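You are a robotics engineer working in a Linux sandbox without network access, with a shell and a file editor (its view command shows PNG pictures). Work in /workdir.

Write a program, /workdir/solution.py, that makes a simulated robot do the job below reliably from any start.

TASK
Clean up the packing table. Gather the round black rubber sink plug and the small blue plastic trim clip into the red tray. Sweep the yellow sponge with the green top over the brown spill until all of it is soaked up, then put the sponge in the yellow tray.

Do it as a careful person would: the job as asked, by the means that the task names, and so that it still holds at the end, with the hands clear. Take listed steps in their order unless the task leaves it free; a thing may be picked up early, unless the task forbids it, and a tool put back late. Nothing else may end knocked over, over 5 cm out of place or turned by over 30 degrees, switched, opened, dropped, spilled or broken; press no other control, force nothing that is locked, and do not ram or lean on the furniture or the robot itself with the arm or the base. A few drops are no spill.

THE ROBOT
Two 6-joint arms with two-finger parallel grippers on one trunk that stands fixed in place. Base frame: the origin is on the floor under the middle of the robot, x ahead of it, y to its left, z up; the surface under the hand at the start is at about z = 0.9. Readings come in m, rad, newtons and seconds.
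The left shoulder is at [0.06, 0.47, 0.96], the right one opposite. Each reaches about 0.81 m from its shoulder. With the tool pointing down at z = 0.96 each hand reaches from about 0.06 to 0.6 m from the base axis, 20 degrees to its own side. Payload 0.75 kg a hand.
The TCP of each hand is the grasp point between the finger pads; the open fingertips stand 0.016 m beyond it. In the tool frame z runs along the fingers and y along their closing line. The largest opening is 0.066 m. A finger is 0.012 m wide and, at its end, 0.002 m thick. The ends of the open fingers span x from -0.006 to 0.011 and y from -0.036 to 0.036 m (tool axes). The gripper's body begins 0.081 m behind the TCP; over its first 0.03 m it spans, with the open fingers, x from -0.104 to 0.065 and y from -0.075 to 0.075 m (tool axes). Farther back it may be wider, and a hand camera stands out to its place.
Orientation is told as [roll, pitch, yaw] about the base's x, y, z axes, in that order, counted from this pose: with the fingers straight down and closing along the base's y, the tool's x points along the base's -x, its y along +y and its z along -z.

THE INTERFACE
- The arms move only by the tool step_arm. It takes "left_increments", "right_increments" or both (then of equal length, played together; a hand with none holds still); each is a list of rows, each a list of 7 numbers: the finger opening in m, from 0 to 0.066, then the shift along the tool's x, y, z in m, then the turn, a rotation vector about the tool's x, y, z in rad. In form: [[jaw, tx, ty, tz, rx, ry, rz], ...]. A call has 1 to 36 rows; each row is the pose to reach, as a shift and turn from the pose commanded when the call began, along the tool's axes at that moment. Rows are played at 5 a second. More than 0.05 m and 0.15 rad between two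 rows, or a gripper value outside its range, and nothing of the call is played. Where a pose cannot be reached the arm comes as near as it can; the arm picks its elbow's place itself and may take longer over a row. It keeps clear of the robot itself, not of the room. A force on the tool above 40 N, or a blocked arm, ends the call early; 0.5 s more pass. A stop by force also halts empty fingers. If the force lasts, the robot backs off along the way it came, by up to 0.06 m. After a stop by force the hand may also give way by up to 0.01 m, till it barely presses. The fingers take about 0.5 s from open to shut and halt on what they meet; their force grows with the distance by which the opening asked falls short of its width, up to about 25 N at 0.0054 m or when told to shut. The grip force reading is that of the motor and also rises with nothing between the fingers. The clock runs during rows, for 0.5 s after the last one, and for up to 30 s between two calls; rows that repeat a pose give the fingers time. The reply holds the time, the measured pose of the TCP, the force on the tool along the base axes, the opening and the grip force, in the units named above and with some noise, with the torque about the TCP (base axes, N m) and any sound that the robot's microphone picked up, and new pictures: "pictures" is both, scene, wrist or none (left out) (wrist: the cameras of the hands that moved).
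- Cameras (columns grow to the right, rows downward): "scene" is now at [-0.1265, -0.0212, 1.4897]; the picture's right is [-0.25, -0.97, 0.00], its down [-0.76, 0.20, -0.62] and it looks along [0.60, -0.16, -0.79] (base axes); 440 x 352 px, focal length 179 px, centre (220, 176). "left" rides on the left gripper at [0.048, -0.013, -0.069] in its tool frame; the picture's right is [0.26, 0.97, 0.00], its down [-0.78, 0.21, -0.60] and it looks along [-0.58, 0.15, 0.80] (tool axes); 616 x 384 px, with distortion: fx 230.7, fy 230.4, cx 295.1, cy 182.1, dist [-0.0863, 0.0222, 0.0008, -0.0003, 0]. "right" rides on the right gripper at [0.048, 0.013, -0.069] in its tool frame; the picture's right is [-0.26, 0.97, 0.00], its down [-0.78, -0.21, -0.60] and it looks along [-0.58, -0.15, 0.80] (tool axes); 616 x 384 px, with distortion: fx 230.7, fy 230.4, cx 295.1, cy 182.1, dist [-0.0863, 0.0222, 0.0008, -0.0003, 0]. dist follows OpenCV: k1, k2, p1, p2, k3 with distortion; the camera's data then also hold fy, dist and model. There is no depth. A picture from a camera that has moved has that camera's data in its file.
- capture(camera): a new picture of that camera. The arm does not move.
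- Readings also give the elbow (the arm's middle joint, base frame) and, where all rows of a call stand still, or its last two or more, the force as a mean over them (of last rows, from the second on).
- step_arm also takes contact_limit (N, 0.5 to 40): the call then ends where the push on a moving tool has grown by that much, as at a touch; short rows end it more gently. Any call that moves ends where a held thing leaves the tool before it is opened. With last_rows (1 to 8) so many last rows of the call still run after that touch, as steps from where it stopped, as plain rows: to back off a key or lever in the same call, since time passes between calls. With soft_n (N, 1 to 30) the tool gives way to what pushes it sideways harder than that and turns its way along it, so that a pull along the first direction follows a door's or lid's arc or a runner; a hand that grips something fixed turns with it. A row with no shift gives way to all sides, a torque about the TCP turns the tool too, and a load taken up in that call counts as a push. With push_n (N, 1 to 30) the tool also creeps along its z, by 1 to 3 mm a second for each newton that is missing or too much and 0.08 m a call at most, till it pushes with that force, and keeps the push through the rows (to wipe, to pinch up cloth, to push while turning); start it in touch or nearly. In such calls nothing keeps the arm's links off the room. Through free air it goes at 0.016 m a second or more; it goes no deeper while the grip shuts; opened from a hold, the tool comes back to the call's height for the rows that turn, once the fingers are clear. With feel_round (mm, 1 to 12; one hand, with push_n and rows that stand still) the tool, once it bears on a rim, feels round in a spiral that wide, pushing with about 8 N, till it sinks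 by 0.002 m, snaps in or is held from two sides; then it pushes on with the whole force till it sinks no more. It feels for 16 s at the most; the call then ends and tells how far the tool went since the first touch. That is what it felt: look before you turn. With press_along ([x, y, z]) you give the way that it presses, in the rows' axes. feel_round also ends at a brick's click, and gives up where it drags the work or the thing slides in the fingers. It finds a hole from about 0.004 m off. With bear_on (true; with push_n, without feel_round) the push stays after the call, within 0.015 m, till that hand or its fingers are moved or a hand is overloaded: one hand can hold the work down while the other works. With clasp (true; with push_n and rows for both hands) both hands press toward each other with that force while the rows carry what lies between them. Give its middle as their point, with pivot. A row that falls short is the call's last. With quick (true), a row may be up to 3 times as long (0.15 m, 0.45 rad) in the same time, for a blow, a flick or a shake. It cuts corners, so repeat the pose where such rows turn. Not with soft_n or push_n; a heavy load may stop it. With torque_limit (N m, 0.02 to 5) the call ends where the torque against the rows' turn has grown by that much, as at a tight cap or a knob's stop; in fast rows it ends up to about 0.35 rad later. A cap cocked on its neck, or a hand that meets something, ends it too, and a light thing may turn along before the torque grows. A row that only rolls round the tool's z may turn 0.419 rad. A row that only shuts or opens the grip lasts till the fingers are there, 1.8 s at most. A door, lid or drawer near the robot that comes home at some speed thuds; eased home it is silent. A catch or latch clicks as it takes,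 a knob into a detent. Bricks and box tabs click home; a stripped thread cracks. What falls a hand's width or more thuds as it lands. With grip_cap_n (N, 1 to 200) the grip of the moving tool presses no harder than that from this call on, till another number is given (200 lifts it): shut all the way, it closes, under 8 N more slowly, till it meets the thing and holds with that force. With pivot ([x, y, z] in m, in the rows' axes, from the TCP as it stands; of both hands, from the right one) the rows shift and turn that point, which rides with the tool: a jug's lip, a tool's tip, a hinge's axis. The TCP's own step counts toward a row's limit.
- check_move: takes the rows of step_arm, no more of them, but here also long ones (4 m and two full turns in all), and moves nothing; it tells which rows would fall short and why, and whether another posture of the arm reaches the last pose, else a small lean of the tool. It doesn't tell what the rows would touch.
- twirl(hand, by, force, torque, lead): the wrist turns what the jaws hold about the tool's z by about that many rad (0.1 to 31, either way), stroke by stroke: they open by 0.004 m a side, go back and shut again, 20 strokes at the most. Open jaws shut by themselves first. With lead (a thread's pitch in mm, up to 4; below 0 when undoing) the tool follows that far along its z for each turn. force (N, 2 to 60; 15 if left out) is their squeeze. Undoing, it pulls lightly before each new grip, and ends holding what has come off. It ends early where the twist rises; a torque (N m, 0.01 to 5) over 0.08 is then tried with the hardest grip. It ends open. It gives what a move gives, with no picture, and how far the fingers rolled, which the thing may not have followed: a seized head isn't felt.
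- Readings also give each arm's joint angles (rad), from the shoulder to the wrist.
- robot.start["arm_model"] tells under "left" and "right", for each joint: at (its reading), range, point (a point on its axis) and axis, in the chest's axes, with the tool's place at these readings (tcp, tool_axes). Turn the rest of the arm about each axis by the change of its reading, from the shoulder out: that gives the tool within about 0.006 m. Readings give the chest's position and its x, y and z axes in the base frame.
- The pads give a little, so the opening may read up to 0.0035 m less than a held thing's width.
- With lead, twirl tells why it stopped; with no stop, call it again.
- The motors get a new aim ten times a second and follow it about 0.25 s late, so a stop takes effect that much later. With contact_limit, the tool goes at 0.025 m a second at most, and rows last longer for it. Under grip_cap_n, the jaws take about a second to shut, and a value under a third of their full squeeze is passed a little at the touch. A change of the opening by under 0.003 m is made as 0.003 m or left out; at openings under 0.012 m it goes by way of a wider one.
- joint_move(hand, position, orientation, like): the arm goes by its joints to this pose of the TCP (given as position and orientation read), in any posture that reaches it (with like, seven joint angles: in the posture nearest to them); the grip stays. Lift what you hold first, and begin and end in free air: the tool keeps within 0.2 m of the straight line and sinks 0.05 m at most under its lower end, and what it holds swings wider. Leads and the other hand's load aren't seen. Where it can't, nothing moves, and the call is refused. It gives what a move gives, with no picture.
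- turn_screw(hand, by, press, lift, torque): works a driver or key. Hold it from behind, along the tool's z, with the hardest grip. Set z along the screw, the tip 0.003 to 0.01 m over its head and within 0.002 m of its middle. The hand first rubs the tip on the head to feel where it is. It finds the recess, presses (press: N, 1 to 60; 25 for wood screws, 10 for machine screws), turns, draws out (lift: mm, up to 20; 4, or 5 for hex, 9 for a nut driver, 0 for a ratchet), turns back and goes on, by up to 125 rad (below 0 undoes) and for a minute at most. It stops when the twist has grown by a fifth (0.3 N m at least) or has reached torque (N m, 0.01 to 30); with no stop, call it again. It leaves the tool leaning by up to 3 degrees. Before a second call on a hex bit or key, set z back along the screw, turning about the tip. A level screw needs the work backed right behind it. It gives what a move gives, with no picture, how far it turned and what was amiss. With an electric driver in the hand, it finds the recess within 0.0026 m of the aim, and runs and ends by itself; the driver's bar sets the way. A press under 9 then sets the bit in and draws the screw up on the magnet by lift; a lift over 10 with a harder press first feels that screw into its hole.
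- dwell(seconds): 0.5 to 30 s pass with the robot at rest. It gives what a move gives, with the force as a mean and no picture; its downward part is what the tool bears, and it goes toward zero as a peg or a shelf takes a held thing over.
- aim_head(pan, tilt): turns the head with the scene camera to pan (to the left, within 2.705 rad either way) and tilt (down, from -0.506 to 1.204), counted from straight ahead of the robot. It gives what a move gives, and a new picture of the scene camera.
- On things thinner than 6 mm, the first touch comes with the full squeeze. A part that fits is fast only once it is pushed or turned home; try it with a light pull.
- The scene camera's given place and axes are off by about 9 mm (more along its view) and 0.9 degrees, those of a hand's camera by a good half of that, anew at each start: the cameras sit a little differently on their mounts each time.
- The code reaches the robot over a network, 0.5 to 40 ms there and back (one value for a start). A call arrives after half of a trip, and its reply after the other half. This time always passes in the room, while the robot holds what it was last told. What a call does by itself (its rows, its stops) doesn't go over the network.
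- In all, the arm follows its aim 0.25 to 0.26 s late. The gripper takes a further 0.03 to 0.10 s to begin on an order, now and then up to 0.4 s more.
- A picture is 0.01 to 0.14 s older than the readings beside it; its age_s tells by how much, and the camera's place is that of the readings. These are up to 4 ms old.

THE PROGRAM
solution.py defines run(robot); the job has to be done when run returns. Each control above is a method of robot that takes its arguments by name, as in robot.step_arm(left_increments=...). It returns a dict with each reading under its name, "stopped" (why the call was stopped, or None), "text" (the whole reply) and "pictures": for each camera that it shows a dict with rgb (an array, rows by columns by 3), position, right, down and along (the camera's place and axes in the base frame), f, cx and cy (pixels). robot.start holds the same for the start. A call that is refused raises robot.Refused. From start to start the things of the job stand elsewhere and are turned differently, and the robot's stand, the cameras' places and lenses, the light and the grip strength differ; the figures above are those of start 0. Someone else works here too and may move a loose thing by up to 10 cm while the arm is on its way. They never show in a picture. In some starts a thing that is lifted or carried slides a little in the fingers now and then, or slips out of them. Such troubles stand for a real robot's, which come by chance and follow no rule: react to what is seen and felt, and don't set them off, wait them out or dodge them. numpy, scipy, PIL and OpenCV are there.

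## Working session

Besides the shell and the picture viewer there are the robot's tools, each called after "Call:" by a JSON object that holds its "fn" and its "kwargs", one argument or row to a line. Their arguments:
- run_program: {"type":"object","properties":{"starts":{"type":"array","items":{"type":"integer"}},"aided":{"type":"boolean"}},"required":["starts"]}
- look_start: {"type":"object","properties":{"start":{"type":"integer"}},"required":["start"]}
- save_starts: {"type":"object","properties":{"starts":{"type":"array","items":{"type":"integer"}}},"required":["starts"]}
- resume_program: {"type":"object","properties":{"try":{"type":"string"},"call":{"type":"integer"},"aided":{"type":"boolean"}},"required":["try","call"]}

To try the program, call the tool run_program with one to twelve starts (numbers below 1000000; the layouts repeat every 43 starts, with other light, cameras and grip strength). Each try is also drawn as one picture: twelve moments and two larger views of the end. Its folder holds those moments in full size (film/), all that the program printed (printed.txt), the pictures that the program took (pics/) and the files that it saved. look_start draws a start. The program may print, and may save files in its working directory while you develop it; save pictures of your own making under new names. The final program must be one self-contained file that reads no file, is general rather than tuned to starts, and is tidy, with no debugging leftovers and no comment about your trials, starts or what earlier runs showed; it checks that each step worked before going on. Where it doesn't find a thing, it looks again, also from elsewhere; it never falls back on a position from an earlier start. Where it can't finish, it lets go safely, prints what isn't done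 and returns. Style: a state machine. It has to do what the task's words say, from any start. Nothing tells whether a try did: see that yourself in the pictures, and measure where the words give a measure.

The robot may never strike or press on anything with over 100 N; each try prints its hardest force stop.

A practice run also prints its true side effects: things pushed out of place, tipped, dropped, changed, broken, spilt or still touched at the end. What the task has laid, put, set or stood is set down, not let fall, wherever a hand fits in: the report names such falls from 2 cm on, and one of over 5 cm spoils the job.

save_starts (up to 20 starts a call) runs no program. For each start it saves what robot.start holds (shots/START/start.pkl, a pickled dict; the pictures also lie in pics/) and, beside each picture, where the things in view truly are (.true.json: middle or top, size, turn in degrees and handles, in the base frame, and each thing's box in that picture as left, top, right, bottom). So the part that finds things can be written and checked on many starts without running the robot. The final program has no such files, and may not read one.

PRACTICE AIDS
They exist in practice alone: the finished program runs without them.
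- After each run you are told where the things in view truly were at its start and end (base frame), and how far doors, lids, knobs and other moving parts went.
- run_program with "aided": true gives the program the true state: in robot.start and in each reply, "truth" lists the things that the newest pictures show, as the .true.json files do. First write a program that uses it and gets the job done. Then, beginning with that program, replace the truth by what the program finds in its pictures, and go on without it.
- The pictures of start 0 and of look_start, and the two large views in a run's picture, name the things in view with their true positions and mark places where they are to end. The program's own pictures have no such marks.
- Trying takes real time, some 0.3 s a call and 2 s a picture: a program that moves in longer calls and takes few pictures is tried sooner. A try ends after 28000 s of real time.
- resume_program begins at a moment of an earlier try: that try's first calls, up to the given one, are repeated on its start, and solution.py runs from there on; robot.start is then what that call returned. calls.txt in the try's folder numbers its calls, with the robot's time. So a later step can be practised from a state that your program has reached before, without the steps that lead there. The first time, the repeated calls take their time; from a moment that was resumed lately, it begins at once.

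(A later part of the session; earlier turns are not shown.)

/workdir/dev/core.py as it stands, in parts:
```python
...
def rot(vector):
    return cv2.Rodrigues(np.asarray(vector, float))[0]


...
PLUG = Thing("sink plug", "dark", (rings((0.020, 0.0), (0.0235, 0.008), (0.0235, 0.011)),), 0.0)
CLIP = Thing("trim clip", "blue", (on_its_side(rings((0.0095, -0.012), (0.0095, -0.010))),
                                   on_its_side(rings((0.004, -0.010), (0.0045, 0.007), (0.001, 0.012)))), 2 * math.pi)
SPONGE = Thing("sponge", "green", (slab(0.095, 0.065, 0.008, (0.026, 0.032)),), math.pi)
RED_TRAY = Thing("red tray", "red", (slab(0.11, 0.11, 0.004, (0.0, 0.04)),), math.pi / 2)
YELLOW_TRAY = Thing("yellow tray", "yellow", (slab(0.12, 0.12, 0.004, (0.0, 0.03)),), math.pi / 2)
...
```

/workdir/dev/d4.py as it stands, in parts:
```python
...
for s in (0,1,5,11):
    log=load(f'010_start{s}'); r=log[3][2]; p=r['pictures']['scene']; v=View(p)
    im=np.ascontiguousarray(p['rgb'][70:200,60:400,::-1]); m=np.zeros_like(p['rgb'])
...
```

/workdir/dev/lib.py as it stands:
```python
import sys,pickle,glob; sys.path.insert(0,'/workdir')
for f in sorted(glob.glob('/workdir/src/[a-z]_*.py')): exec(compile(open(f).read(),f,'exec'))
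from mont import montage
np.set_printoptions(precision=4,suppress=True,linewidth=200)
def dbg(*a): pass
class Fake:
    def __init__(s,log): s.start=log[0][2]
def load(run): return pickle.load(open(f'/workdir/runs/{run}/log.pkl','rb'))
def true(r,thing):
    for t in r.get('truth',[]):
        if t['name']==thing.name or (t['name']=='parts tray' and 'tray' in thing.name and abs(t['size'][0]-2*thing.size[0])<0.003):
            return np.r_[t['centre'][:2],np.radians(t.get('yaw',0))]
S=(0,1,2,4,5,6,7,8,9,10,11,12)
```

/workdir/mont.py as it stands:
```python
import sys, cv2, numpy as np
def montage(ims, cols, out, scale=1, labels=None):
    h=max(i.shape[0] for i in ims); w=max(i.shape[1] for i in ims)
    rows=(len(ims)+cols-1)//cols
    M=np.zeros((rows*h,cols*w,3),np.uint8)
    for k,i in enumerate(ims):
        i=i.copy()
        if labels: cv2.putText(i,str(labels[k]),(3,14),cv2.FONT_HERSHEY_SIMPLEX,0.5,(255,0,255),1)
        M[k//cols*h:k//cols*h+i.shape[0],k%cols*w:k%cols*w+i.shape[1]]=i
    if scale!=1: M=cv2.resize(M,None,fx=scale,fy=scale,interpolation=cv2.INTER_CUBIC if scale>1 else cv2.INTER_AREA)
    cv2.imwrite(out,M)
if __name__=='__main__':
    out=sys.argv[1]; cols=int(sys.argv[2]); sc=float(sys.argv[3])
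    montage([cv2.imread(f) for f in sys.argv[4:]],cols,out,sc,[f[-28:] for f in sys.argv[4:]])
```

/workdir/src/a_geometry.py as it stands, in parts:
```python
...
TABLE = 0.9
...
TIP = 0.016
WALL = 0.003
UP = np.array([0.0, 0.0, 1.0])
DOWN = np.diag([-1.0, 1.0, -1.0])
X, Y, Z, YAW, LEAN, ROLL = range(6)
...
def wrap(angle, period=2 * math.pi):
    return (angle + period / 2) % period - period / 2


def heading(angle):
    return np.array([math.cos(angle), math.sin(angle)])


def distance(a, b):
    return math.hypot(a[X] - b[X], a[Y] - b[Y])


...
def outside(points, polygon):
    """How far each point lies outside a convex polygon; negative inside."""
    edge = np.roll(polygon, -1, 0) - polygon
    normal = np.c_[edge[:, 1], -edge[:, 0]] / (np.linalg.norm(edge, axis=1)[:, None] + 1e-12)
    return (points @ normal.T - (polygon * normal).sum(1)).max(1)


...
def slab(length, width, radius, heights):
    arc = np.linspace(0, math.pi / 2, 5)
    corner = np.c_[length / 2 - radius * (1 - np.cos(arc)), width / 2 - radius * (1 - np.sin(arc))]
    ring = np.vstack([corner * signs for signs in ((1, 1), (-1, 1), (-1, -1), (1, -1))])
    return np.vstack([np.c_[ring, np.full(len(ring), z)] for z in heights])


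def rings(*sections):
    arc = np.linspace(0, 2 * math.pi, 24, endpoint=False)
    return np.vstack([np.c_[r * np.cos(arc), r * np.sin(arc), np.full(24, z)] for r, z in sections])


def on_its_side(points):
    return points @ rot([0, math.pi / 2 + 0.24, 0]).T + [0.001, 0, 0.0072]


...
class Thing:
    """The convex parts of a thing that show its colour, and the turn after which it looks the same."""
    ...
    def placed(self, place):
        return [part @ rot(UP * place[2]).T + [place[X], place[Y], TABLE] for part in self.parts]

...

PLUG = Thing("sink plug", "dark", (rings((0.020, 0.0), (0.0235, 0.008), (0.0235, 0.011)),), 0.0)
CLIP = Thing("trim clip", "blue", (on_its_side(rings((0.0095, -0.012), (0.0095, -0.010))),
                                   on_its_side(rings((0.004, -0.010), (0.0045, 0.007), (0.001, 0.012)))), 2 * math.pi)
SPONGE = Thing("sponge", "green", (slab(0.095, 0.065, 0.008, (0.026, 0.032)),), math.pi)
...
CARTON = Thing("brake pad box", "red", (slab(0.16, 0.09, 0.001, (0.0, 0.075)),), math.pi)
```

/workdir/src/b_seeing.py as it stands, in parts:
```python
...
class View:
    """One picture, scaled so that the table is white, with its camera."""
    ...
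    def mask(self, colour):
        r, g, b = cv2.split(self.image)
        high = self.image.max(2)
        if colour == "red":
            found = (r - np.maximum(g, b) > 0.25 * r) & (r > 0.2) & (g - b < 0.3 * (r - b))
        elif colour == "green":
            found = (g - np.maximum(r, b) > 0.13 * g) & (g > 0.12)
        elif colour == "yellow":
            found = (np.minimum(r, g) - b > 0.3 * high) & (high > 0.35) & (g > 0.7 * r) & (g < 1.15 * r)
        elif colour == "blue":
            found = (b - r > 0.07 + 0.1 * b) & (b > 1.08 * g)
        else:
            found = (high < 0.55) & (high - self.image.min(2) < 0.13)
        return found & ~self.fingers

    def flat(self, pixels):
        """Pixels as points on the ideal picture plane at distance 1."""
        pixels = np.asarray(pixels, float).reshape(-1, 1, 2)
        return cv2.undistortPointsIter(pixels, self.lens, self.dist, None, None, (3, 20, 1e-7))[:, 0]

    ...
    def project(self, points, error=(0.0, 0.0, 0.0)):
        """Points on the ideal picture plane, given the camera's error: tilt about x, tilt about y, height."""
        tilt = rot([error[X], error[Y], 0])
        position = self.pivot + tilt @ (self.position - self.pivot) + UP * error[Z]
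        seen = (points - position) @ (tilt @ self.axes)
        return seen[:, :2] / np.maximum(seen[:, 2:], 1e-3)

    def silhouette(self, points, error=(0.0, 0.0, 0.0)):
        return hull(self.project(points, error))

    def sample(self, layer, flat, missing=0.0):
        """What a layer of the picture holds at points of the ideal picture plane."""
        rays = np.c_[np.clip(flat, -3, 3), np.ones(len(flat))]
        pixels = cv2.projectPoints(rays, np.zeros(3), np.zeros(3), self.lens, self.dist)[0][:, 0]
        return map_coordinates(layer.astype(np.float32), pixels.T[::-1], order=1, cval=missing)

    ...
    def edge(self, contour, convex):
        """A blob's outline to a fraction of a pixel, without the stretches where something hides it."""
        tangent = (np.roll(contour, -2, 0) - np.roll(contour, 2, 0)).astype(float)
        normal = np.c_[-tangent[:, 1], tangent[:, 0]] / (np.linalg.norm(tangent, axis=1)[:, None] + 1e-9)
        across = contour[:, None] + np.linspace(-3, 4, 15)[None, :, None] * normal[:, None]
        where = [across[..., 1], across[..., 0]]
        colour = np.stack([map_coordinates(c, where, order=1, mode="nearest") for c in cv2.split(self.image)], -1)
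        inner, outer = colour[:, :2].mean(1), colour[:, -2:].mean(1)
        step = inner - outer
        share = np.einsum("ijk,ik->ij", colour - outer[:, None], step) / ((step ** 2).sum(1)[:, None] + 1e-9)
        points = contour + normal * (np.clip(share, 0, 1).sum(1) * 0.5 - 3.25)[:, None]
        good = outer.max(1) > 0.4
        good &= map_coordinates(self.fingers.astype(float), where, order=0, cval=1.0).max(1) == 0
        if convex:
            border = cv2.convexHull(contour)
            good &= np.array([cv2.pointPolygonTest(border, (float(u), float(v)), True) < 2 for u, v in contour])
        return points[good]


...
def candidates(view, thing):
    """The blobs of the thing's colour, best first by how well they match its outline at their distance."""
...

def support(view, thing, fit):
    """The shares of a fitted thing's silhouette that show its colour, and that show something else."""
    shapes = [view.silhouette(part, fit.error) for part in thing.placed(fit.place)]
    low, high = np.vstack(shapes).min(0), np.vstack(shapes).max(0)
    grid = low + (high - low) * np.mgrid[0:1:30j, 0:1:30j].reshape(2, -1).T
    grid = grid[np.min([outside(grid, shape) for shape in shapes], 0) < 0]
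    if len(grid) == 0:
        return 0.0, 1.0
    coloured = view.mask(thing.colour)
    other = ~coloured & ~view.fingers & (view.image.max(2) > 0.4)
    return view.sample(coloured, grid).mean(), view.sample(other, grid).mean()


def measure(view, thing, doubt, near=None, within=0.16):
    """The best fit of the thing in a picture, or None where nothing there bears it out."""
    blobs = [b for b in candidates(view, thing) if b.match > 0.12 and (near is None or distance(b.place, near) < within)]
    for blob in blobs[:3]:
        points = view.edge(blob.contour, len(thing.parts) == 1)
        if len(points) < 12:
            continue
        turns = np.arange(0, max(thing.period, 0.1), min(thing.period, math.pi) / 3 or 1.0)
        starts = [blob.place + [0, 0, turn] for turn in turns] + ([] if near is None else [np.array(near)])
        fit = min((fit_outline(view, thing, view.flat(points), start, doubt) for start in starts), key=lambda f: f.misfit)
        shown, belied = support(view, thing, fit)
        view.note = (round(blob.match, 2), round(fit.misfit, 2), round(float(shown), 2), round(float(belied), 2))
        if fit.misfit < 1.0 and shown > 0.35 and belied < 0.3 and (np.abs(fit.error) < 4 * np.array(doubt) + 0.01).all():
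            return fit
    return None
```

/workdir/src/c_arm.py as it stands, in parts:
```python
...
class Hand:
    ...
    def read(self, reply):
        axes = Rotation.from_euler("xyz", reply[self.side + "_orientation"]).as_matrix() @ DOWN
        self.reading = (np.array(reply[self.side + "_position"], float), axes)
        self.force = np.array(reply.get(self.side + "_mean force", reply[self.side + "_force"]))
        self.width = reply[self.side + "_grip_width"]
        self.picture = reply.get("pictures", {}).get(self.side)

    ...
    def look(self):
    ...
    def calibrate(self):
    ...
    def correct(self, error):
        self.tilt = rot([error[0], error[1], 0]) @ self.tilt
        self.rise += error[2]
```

View /workdir/tmp/a.png

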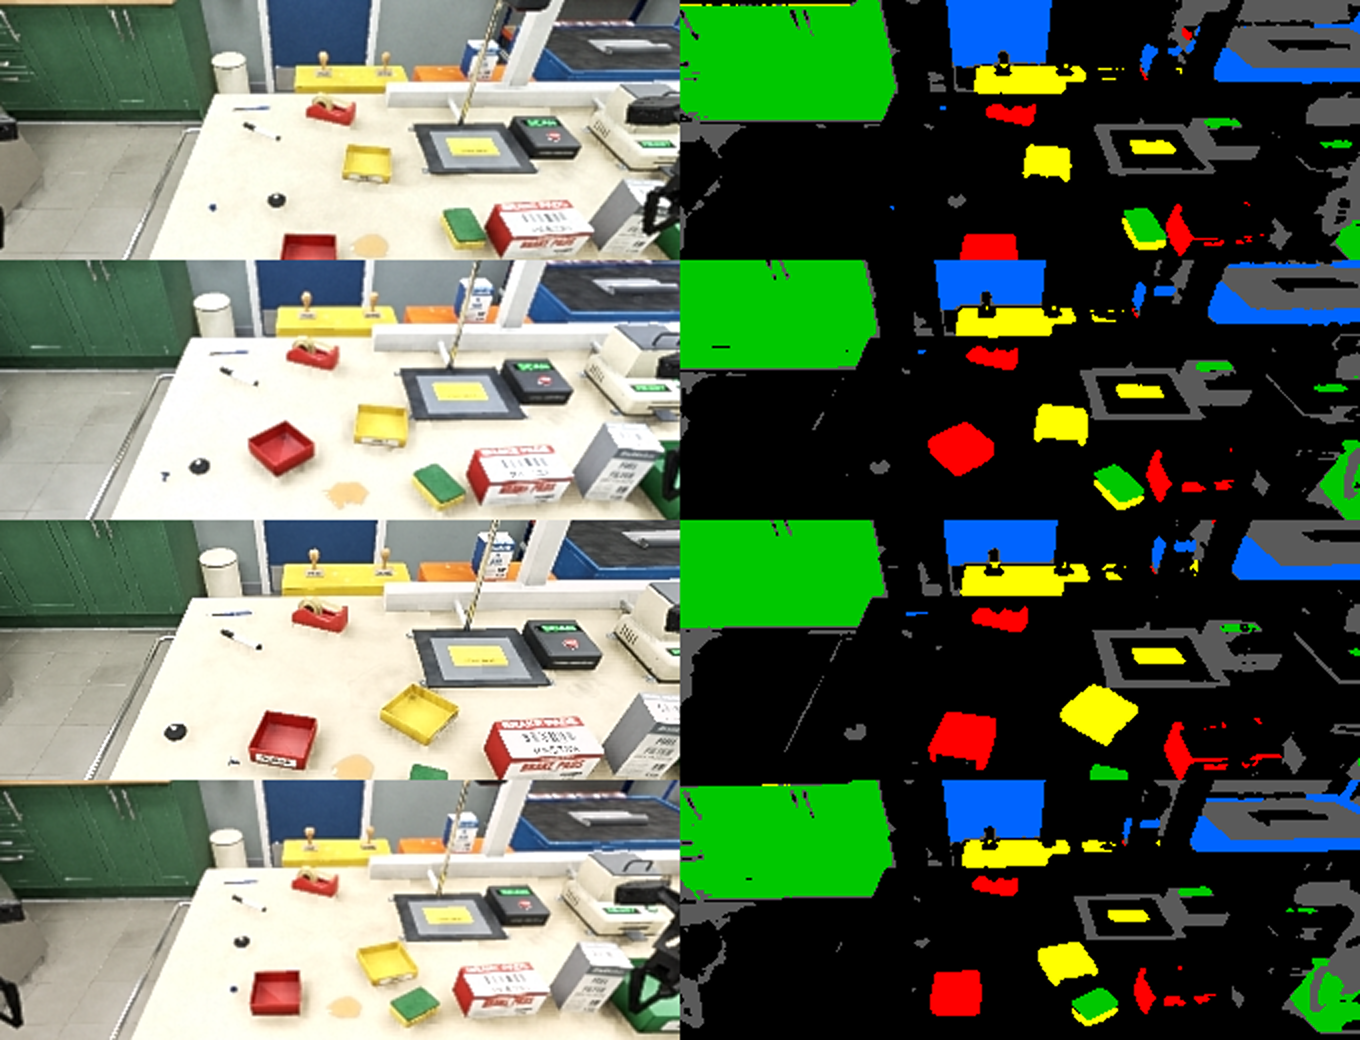

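```bash
cd /workdir; cat > dev/d5.py <<'EOF'
exec(open('/workdir/dev/lib.py').read())
import time
for s in S:
    log=load(f'010_start{s}'); h=Hand(Fake(log),'left'); h.look()
    out=[]
    for i,ths in ((1,()),(4,(PLUG,CLIP)),(5,(RED_TRAY,PLUG,CLIP)),(6,(RED_TRAY,)),(7,(PLUG,)),(8,(PLUG,)),(10,(CLIP,)),(11,(CLIP,)),(13,(YELLOW_TRAY,))):
        r=log[i][2]; h.read(r); v=h.look()
        if i>=4:
            if not h.calibrate(): out.append('nocal')
        for th in ths:
            v=h.look(); v.note=None
            f=measure(v,th,[0.04,0.04,0.005] if th is RED_TRAY else [0.01,0.01,0.004]); t=true(r,th)
            if f is None: out.append(f'{i}{th.name[:1]} X{v.note}' if v.note else f'{i}{th.name[:1]} -'); continue
            if th is RED_TRAY: h.correct(f.error)
            out.append(f"{i}{th.name[:1]} {distance(f.place,t)*1000 if t is not None else -1:.0f}mm m{v.note[1]:.1f} s{v.note[2]:.1f}"+(f" dz{f.error[2]*1000:.0f}" if i>5 else '')+(f" t{np.degrees(np.linalg.norm(f.error[:2])):.1f}" if th is RED_TRAY else ''))
    print(s,' | '.join(out))
EOF
time python3 dev/d5.py
```

```text
0 4s X(0.2, 1.07, 0.11, 0.89) | 4t 4mm m0.2 s0.7 | 5r 6mm m0.7 s0.9 t2.3 | 5s 7mm m0.3 s0.9 | 5t 12mm m0.2 s0.8 | 6r 3mm m0.2 s0.9 dz-2 t0.4 | 7s 3mm m0.1 s0.9 dz1 | 8s 4mm m0.2 s0.9 dz0 | 10t 5mm m0.4 s0.8 dz-2 | 11t 5mm m0.5 s0.9 dz-3 | 13y 12mm m0.2 s0.8 dz-1
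1 4s 16mm m0.3 s0.9 | 4t 17mm m0.4 s0.6 | 5r 6mm m0.1 s1.0 t3.7 | 5s 5mm m0.3 s0.9 | 5t - | 6r 15mm m0.2 s1.0 dz-10 t2.7 | 7s 1mm m0.1 s1.0 dz9 | 8s 2mm m0.3 s1.0 dz10 | 10t 3mm m0.8 s0.7 dz12 | 11t 4mm m0.7 s0.8 dz21 | 13y 10mm m0.4 s0.8 dz9
2 4s X(0.16, 5.19, 0.17, 0.83) | 4t X(0.21, 0.88, 0.25, 0.75) | 5r 19mm m0.1 s0.4 t1.4 | 5s 12mm m0.2 s0.9 | 5t 21mm m0.5 s0.6 | 6r 14mm m0.4 s1.0 dz4 t1.8 | 7s 10mm m0.1 s1.0 dz-2 | 8s 6mm m0.3 s1.0 dz-1 | 10t 11mm m0.6 s0.8 dz8 | 11t 9mm m0.6 s0.7 dz3 | 13y 29mm m0.4 s1.0 dz3
4 4s 40mm m0.5 s0.8 | 4t 41mm m0.5 s0.8 | 5r X(0.21, 0.25, 0.19, 0.0) | 5s 28mm m0.4 s0.9 | 5t 21mm m0.5 s0.7 | 6r 4mm m0.3 s0.9 dz4 t2.7 | 7s 5mm m0.5 s1.0 dz-5 | 8s 3mm m0.8 s0.9 dz-5 | 10t 7mm m0.6 s0.9 dz7 | 11t 3mm m0.6 s0.9 dz9 | 13y 47mm m0.3 s0.9 dz-2
5 4s 9mm m0.1 s0.9 | 4t - | 5r 5mm m0.4 s0.8 t2.5 | 5s 9mm m0.4 s0.7 | 5t X(0.55, 0.47, 0.59, 0.35) | 6r 13mm m0.9 s0.9 dz1 t0.8 | 7s 6mm m0.1 s1.0 dz-2 | 8s 5mm m0.1 s1.0 dz-1 | 10t 8mm m0.6 s0.8 dz-1 | 11t 7mm m0.8 s0.8 dz-1 | 13y 14mm m0.2 s1.0 dz-2
6 4s 13mm m0.2 s0.9 | 4t 6mm m0.2 s0.8 | 5r 16mm m0.4 s1.0 t3.7 | 5s 20mm m0.4 s0.9 | 5t X(0.57, 0.66, 0.57, 0.42) | 6r 8mm m0.3 s1.0 dz3 t2.4 | 7s 5mm m0.2 s0.9 dz-5 | 8s 4mm m0.1 s0.9 dz-5 | 10t 9mm m0.4 s0.9 dz-3 | 11t 7mm m0.4 s0.9 dz-7 | 13y 13mm m0.3 s0.8 dz-4
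7 4s X(0.14, 4.57, 0.05, 0.95) | 4t 12mm m0.4 s0.9 | 5r 10mm m0.1 s0.5 t2.8 | 5s 7mm m0.3 s0.9 | 5t 2mm m0.2 s0.9 | 6r 9mm m0.3 s1.0 dz2 t0.5 | 7s 5mm m0.2 s1.0 dz-2 | 8s 6mm m0.2 s1.0 dz-1 | 10t 6mm m0.5 s0.9 dz1 | 11t 5mm m0.5 s0.9 dz-1 | 13y 31mm m0.3 s1.0 dz1
8 4s 19mm m0.3 s0.9 | 4t 17mm m0.2 s0.8 | 5r 13mm m0.2 s0.9 t1.4 | 5s 20mm m0.3 s0.9 | 5t 22mm m0.3 s0.9 | 6r 11mm m0.5 s0.8 dz-0 t0.8 | 7s 1mm m0.3 s1.0 dz0 | 8s 2mm m0.8 s1.0 dz-2 | 10t 5mm m0.4 s0.8 dz-3 | 11t 5mm m0.5 s0.9 dz-6 | 13y 16mm m0.2 s0.9 dz5
9 4s 21mm m0.3 s0.9 | 4t 5mm m0.6 s0.7 | 5r 14mm m0.2 s0.7 t0.8 | 5s 30mm m0.3 s0.9 | 5t X(0.42, 0.37, 0.46, 0.52) | 6r 13mm m0.2 s0.9 dz-1 t3.2 | 7s 7mm m0.1 s0.9 dz1 | 8s 6mm m0.3 s0.9 dz1 | 10t 10mm m0.6 s0.8 dz6 | 11t 10mm m0.8 s0.9 dz9 | 13y 31mm m0.5 s1.0 dz1
10 4s 10mm m0.5 s0.9 | 4t X(0.64, 0.32, 0.65, 0.32) | 5r 17mm m0.1 s0.9 t4.2 | 5s 30mm m0.3 s0.9 | 5t 21mm m0.5 s0.6 | 6r 18mm m0.2 s1.0 dz-0 t0.6 | 7s 3mm m0.3 s0.9 dz2 | 8s 2mm m0.7 s0.9 dz1 | 10t 4mm m0.6 s0.7 dz6 | 11t 6mm m0.6 s0.8 dz15 | 13y 18mm m0.3 s0.9 dz1
11 4s 30mm m0.4 s0.9 | 4t 22mm m0.2 s0.7 | 5r 17mm m0.2 s1.0 t3.6 | 5s 38mm m0.3 s0.9 | 5t 30mm m0.2 s0.7 | 6r 13mm m0.2 s0.7 dz6 t0.9 | 7s 1mm m0.3 s0.9 dz-1 | 8s 3mm m0.8 s1.0 dz-4 | 10t 6mm m0.5 s0.8 dz-1 | 11t 5mm m0.4 s0.9 dz-5 | 13y 32mm m0.3 s0.9 dz6
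12 4s X(0.12, 4.74, 0.06, 0.94) | 4t 9mm m0.7 s0.8 | 5r 8mm m0.2 s0.8 t1.4 | 5s 14mm m0.2 s0.9 | 5t 2mm m0.3 s0.8 | 6r 13mm m0.5 s1.0 dz-3 t1.6 | 7s 6mm m0.5 s1.0 dz-4 | 8s 6mm m0.4 s1.0 dz-5 | 10t 11mm m0.7 s0.8 dz9 | 11t 11mm m0.7 s0.8 dz12 | 13y 15mm m0.2 s1.0 dz-3
real	0m20.101s
user	0m20.298s
sys	0m0.207s
```

```bash
cd /workdir; cat > dev/d6.py <<'EOF'
exec(open('/workdir/dev/lib.py').read())
data={PLUG:[],CLIP:[],SPONGE:[]}
def add(h,th,doubt):
    v=h.look(); f=measure(v,th,doubt)
    if f is None: return None
    b=min(candidates(v,th)[:3],key=lambda b:distance(b.place,f.place)); pts=v.flat(v.edge(b.contour,len(th.parts)==1))
    data[th].append((v,pts[::max(1,len(pts)//50)],f.place,np.array(doubt))); return f
for s in S:
    log=load(f'010_start{s}'); h=Hand(Fake(log),'left'); h.look()
    for i in (1,4,5,6,7,8,10,11,13): h.read(log[i][2]); h.look()
    h.calibrate()
    h.read(log[6][2]); f=measure(h.look(),RED_TRAY,[0.04,0.04,0.005]); h.correct(f.error)
    if s in (1,): continue
    for i in (7,8): h.read(log[i][2]); f=add(h,PLUG,[0.01,0.01,0.003])
    for i in (10,11): h.read(log[i][2]); add(h,CLIP,[0.01,0.01,0.003])
log=load('008_start3'); h=Hand(Fake(log),'right'); h.look()
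pics=[i for i,(n,k,r) in enumerate(log) if i>0 and 'right' in (r.get('pictures') or {})]
for i in pics[:3]: h.read(log[i][2]); h.look()
h.calibrate()
for i in pics[1:]:
    h.read(log[i][2])
    if i==pics[1]: h.correct(measure(h.look(),SPONGE,[0.04,0.04,0.005]).error)
    add(h,SPONGE,[0.01,0.01,0.002])
def plug(p): return (rings((p[0],0),(0.0235,p[1]),(0.0235,p[2]),(p[3],p[4])),)
def clip(p):
    R,th,r0,r1,l1,l2,tilt=p
    f=lambda q:(q@rot([0,math.pi/2+tilt/100*100,0]).T)+[-0.009,0,R*math.cos(tilt)+th*math.sin(tilt)]
    return (f(rings((R,0),(R,th))),f(rings((r0,th),(r1,l1),(0.001,l2))))
def sponge(p):
    L,W,r,zg,zc,ins=p
    return (np.vstack([slab(L,W,r,(zg,zc)),slab(L-2*ins,W-2*ins,max(r-ins,0.001),(0.032,))]),)
for th,mk,p0,sc in ((PLUG,plug,[0.02,0.007,0.009,0.02,0.011],0.001),(CLIP,clip,[0.0095,0.002,0.004,0.0045,0.019,0.024,0.35],[0.001]*6+[0.05]),(SPONGE,sponge,[0.095,0.065,0.008,0.026,0.030,0.002],0.001)):
    D=data[th]; n=len(p0)
    def cost(x):
        t=Thing('','',mk(x[:n]),0); out=[(x[:n]-p0)/np.array(sc)*0.2]
        for k,(v,pts,_,doubt) in enumerate(D):
            y=x[n+6*k:n+6*k+6]
            off=v.f*np.min([outside(pts,v.silhouette(q,y[3:])) for q in t.placed(y)],0)
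            out+=[np.sign(off)*np.sqrt(2*np.log1p(off**2/2))/0.6,y[3:]/doubt]
        return np.concatenate(out)
    x0=np.r_[p0,np.concatenate([np.r_[d[2],0,0,0] for d in D])]
    m=len(cost(x0)); sp=np.zeros((m,len(x0)),bool); sp[:,:n]=True; r=n
    for k,d in enumerate(D): sp[r:r+len(d[1])+3,n+6*k:n+6*k+6]=True; r+=len(d[1])+3
    xs=np.r_[np.broadcast_to(sc,n),np.tile([0.002,0.002,0.05,0.01,0.01,0.002],len(D))]
    sol=least_squares(cost,x0,x_scale=xs,jac_sparsity=sp,max_nfev=60,diff_step=None)
    Y_=sol.x[n:].reshape(-1,6)
    print(th.name,len(D),sol.x[:n],'rms',np.sqrt(np.mean(sol.fun**2))*0.6,'dz',np.round(Y_[:,5]*1000,1),'tilt',np.round(np.degrees(np.linalg.norm(Y_[:,3:5],axis=1)),1))
    print(np.vstack(mk(sol.x[:n])).min(0),np.vstack(mk(sol.x[:n])).max(0))
EOF
time python3 dev/d6.py
```

```text
sink plug 22 [0.0208 0.0087 0.0111 0.02   0.011 ] rms 0.3815326338554469 dz [ 0.5  0.6 -2.5 -1.4 -5.8 -5.3 -1.9 -1.2 -4.3 -4.1 -2.7 -1.2  1.6  1.3  0.9  1.2  2.1  1.5  0.7 -1.  -2.4 -4.9] tilt [0.2 0.4 0.2 0.7 0.6 1.2 0.1 0.1 0.  0.1 0.2 0.4 1.1 1.1 0.2 0.6 0.2 0.8 0.9 0.8 1.  0.8]
[-0.0235 -0.0235  0.    ] [0.0235 0.0235 0.0111]
trim clip 22 [0.0097 0.0019 0.004  0.0043 0.0175 0.021  0.3358] rms 0.3334926300901586 dz [-0.9 -1.3 -0.6  1.1 -1.5 -0.5 -2.3 -1.8 -2.7 -4.6 -0.4 -1.4 -0.6 -1.2  2.8  2.7  4.   1.  -0.7 -2.1  5.   5.4] tilt [0.1 0.3 1.5 1.  0.7 2.1 0.4 0.  0.2 0.1 0.2 0.3 0.1 0.1 0.2 0.8 0.3 0.2 0.2 0.2 1.3 0.9]
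[-0.0122 -0.0097 -0.    ] [0.0111 0.0097 0.0188]
sponge 16 [0.0945 0.0642 0.0076 0.0293 0.0344 0.0019] rms 0.5659708154713675 dz [ 1.  -0.2 -0.1  0.2 -0.2 -0.  -0.1 -0.1  0.1 -0.9  0.3 -0.8 -0.4 -0.4  0.2  0.2] tilt [0.5 1.2 1.2 1.5 1.2 1.4 1.4 1.1 1.3 1.3 1.1 1.9 1.7 0.9 1.3 1.4]
[-0.0473 -0.0321  0.0293] [0.0473 0.0321 0.0344]
real	0m16.417s
user	0m16.420s
sys	0m0.268s
```

```bash
cd /workdir; python3 - <<'EOF'
import re
p='/workdir/src/a_geometry.py'; s=open(p).read()
s=s.replace("rot([0, math.pi / 2 + 0.24, 0]).T + [0.001, 0, 0.0072]","rot([0, math.pi / 2 + 0.34, 0]).T + [-0.0085, 0, 0.0098]")
s=s.replace("""(on_its_side(rings((0.0095, -0.012), (0.0095, -0.010))),
                                   on_its_side(rings((0.004, -0.010), (0.0045, 0.007), (0.001, 0.012)))), 2 * math.pi)""","""(on_its_side(rings((0.0097, 0.0), (0.0097, 0.002))),
                                   on_its_side(rings((0.004, 0.002), (0.0043, 0.0175), (0.001, 0.021)))), 2 * math.pi)""")
s=s.replace("rings((0.020, 0.0), (0.0235, 0.008), (0.0235, 0.011))","rings((0.021, 0.0), (0.0235, 0.009), (0.0235, 0.011))")
open(p,'w').write(s)
EOF
cat >> dev/lib.py <<'EOF'
def overlay(pic,v,th,f,half=110,z=2):
    b=min(candidates(v,th)[:3],key=lambda b:distance(b.place,f.place)); u,w=b.contour.mean(0).astype(int)
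    im=np.ascontiguousarray(np.pad(pic['rgb'],((half,half),(half,half),(0,0)))[w:w+2*half,u:u+2*half,::-1]); im=cv2.resize(im,None,fx=z,fy=z,interpolation=cv2.INTER_CUBIC)
    for part in th.placed(f.place):
        sil=v.silhouette(part,f.error); px=cv2.projectPoints(np.c_[sil,np.ones(len(sil))],np.zeros(3),np.zeros(3),v.lens,v.dist)[0][:,0]
        cv2.polylines(im,[np.round(((px-[u-half,w-half])+0.5)*z-0.5).astype(np.int32)],True,(0,0,255),1)
    for e in v.edge(b.contour,len(th.parts)==1): cv2.circle(im,tuple(np.round((e-[u-half,w-half]+0.5)*z-0.5).astype(int)),0,(255,0,0))
    return im
EOF
cat > dev/d7.py <<'EOF'
exec(open('/workdir/dev/lib.py').read())
log=load('008_start3'); h=Hand(Fake(log),'right'); h.look()
pics=[i for i,(n,k,r) in enumerate(log) if i>0 and 'right' in (r.get('pictures') or {})]
for i in pics[:3]: h.read(log[i][2]); h.look()
h.calibrate(); ims=[]
for i in pics[1:9]:
    h.read(log[i][2]); v=h.look(); v.note=None
    f=measure(v,SPONGE,[0.04,0.04,0.005]); print(i,f,v.note)
    if f and i in (pics[2],pics[3],pics[4]): ims.append(overlay(h.picture,v,SPONGE,f,115,2))
montage(ims,3,'tmp/a.png',1)
EOF
python3 dev/d7.py
```

```text
3 Fit(place=array([ 0.3237, -0.1845,  1.4244]), error=array([-0.017 , -0.0127,  0.0041]), misfit=0.15651500933671247) (0.89, 0.16, 0.87, 0.01)
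4 Fit(place=array([ 0.32  , -0.1817,  1.4187]), error=array([-0.0011,  0.0156,  0.0028]), misfit=0.13986111541488846) (0.77, 0.14, 0.91, 0.01)
8 None (0.37, 0.54, 0.82, 0.17)
12 Fit(place=array([ 0.3221, -0.1794,  1.3939]), error=array([-0.0062,  0.0105,  0.0024]), misfit=0.24387688437968857) (0.62, 0.24, 0.95, 0.05)
15 Fit(place=array([ 0.3265, -0.1639,  4.4926]), error=array([-0.0082,  0.0176,  0.0024]), misfit=0.3006231966214963) (0.57, 0.3, 0.93, 0.01)
17 Fit(place=array([ 0.3267, -0.1637,  1.3515]), error=array([-0.    ,  0.0155,  0.0028]), misfit=0.15793439129965486) (0.83, 0.16, 0.99, 0.01)
21 None (0.36, 0.82, 0.84, 0.15)
25 Fit(place=array([ 0.3262, -0.1627,  1.3644]), error=array([-0.0111,  0.0155,  0.0025]), misfit=0.2420438817422347) (0.65, 0.24, 0.97, 0.02)
```

View /workdir/tmp/a.png

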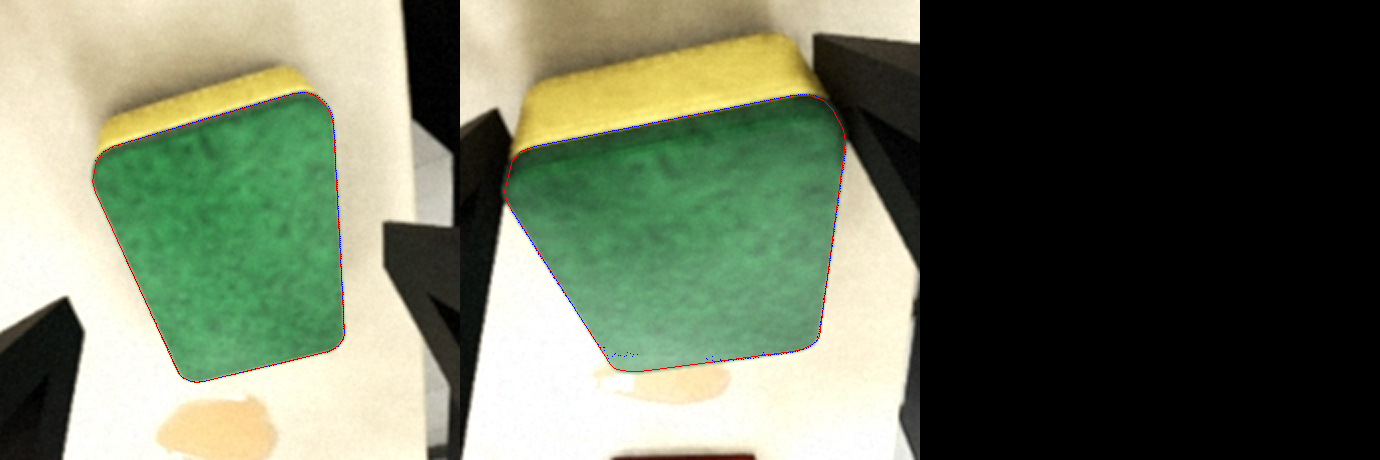

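```bash
cd /workdir; python3 - <<'EOF'
p='/workdir/src/b_seeing.py'; s=open(p).read()
s=s.replace("(g - np.maximum(r, b) > 0.13 * g) & (g > 0.12)","(g - np.maximum(r, b) > 0.02 + 0.05 * g) & (g > 0.12)")
s=s.replace("""(g - b < 0.3 * (r - b))
""","""(g - b < 0.3 * (r - b))
            found = cv2.morphologyEx(found.astype(np.uint8), cv2.MORPH_OPEN, np.ones((3, 3))) > 0
""")
s=s.replace("good = outer.max(1) > 0.4\n","good = (outer.max(1) > 0.4) & (np.abs(step).max(1) > 0.15)\n")
s=s.replace("        view.note = (round(blob.match, 2), round(fit.misfit, 2), round(float(shown), 2), round(float(belied), 2))\n",
"        dbg('    fit', thing.name, fit.place, 'err', np.degrees(fit.error[:2]).round(1), round(fit.error[2], 4), 'match %.2f misfit %.2f shown %.2f belied %.2f' % (blob.match, fit.misfit, shown, belied))\n")
s=s.replace("belied < 0.3 and","belied < 0.4 and")
s+='''

def stains(view, centre, radius, level):
    """The patches of table round a centre that are browner than the rest, as table points, the widest first."""
    steps = np.arange(-radius, radius, STAIN_GRID)
    grid = np.stack(np.meshgrid(steps, steps, indexing="ij"), -1).reshape(-1, 2) + centre[:2]
    flat = view.project(np.c_[grid, np.full(len(grid), TABLE)])
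    r, g, b = cv2.split(view.image)
    strong = (view.image.min(2) < 0.45 * view.image.max(2)) | (view.image.max(2) < 0.55) | view.mask("red")
    hidden = cv2.dilate(strong.astype(np.uint8), np.ones((5, 5)))
    bare = view.sample(hidden, flat, missing=1.0) < 0.5
    if not bare.any():
        return []
    brown = view.sample((r - b) / np.maximum(r, 0.1), flat)
    found = bare & (brown > np.median(brown[bare]) + level) & (view.sample(g - b - 0.3 * (r - b), flat) > 0)
    found = found.reshape(len(steps), -1).astype(np.uint8)
    count, labels = cv2.connectedComponents(found)
    width = cv2.distanceTransform(np.pad(found, 1), cv2.DIST_L2, 3)[1:-1, 1:-1]
    patches = sorted(range(1, count), key=lambda k: -width[labels == k].max())
    return [grid[labels.ravel() == k] for k in patches if (labels == k).sum() >= 4]


def find_spill(view, centre, radius):
    """The spill as table points, or None."""
    for patch in stains(view, centre, radius, 0.1)[:3]:
        if len(patch) * STAIN_GRID ** 2 > 0.0005 and np.ptp(patch, axis=0).max() < 0.16:
            return patch
    return None


def bare_share(view, thing, place):
    """The share of a thing's silhouette at a place that looks like bare table."""
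    pale = (view.image.min(2) > 0.75 * view.image.max(2)) & (view.image.max(2) > 0.6)
    return view.sample(pale, inner_points(view, thing, place)).mean()
'''
old=s[s.index("def support("):s.index("def measure(")]
new='''def inner_points(view, thing, place, error=(0.0, 0.0, 0.0)):
    shapes = [view.silhouette(part, error) for part in thing.placed(place)]
    low, high = np.vstack(shapes).min(0), np.vstack(shapes).max(0)
    grid = low + (high - low) * np.mgrid[0:1:30j, 0:1:30j].reshape(2, -1).T
    return grid[np.min([outside(grid, shape) for shape in shapes], 0) <= 0]


def support(view, thing, fit):
    """The shares of a fitted thing's silhouette that show its colour, and that show something else."""
    points = inner_points(view, thing, fit.place, fit.error)
    if len(points) == 0:
        return 0.0, 1.0
    coloured = view.mask(thing.colour)
    other = ~coloured & ~view.fingers & (view.image.max(2) > 0.4)
    return view.sample(coloured, points).mean(), view.sample(other, points).mean()


'''
s=s.replace(old,new)
open(p,'w').write(s)
p='/workdir/src/a_geometry.py'; s=open(p).read()
s=s.replace("WALL = 0.003\n","WALL = 0.003\nSTAIN_GRID = 0.002\n")
s+='''CARTON_END = Thing("end of the brake pad box", "red", (slab(0.002, 0.09, 0.0005, (0.0, 0.075)),), math.pi)
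'''
open(p,'w').write(s)
EOF
cat > dev/d8.py <<'EOF'
exec(open('/workdir/dev/lib.py').read())
ims=[]
for s in S:
    log=load(f'010_start{s}'); r=log[3][2]; v=View(r['pictures']['scene'])
    sp=find_spill(v,np.array([0.45,-0.03]),0.25)
    red=candidates(v,RED_TRAY)[0]; sg=candidates(v,SPONGE)[0]; off=true(r,SPONGE)[:2]-sg.place[:2]
    c=[b for b in candidates(v,CARTON_END) if distance(b.place,red.place)>0.1][:2]
    t=true(r,CARTON); face=t[:2]-0.08*heading(t[2])
    h=Hand(Fake(log),'right'); h.look()
    for i in (2,14,15,16): h.read(log[i][2]); v2=h.look()
    sp2=find_spill(v2,sp.mean(0),0.12)
    print(s,'spill',sp.mean(0),np.ptp(sp,axis=0),len(sp),'| wrist',(sp2.mean(0),np.ptp(sp2,axis=0),len(sp2)) if sp2 is not None else None,'| carton',[round(b.match,2) for b in c],c[0].place[:2]+off-face,round(np.degrees(wrap(c[0].place[2]-t[2],math.pi))))
EOF
python3 dev/d8.py
```

```text
0 spill [ 0.3668 -0.1068] [0.066 0.076] 1050 | wrist (array([ 0.3702, -0.1113]), array([0.064, 0.078]), 819) | carton [0.86] [ 0.0062 -0.0047] -4
1 spill [ 0.4088 -0.0507] [0.076 0.088] 1237 | wrist (array([ 0.4258, -0.0636]), array([0.078, 0.094]), 1147) | carton [0.38, 0.26] [0.0063 0.0003] -64
2 spill [ 0.3655 -0.0993] [0.072 0.08 ] 1171 | wrist (array([ 0.3782, -0.1132]), array([0.066, 0.08 ]), 926) | carton [0.78, 0.06] [ 0.0049 -0.0094] 11
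4 spill [ 0.4233 -0.1076] [0.074 0.08 ] 1194 | wrist (array([ 0.413 , -0.1009]), array([0.064, 0.078]), 1009) | carton [0.83, 0.04] [ 0.0065 -0.007 ] -4
5 spill [ 0.3706 -0.0629] [0.068 0.076] 1038 | wrist (array([ 0.3688, -0.0749]), array([0.068, 0.08 ]), 1066) | carton [0.81, 0.04] [ 0.0087 -0.0065] -4
6 spill [ 0.3637 -0.0053] [0.074 0.086] 1200 | wrist (array([ 0.3633, -0.0163]), array([0.07 , 0.088]), 932) | carton [0.35, 0.07] [ 0.0069 -0.0037] 86
7 spill [ 0.3784 -0.107 ] [0.076 0.092] 1254 | wrist (array([ 0.3722, -0.1069]), array([0.076, 0.096]), 1067) | carton [0.85, 0.05] [ 0.0056 -0.0028] -4
8 spill [ 0.4189 -0.068 ] [0.07 0.08] 1145 | wrist (array([ 0.417 , -0.0591]), array([0.068, 0.08 ]), 1066) | carton [0.4, 0.3] [ 0.0092 -0.0069] -79
9 spill [ 0.4924 -0.1317] [0.07 0.08] 1135 | wrist (array([ 0.456 , -0.1057]), array([0.064, 0.076]), 945) | carton [0.51, 0.46] [ 0.0056 -0.0151] 86
10 spill [ 0.4351 -0.022 ] [0.068 0.076] 1049 | wrist (array([ 0.4217, -0.0034]), array([0.068, 0.082]), 1097) | carton [0.83, 0.31] [ 0.0057 -0.0039] -4
11 spill [ 0.4183 -0.0552] [0.068 0.076] 1054 | wrist (array([ 0.4245, -0.0487]), array([0.068, 0.078]), 1031) | carton [0.37, 0.32] [ 0.0078 -0.0035] -64
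12 spill [ 0.3711 -0.099 ] [0.066 0.072] 1031 | wrist (array([ 0.3748, -0.1154]), array([0.068, 0.08 ]), 954) | carton [0.84, 0.04] [ 0.0061 -0.0034] -4
```

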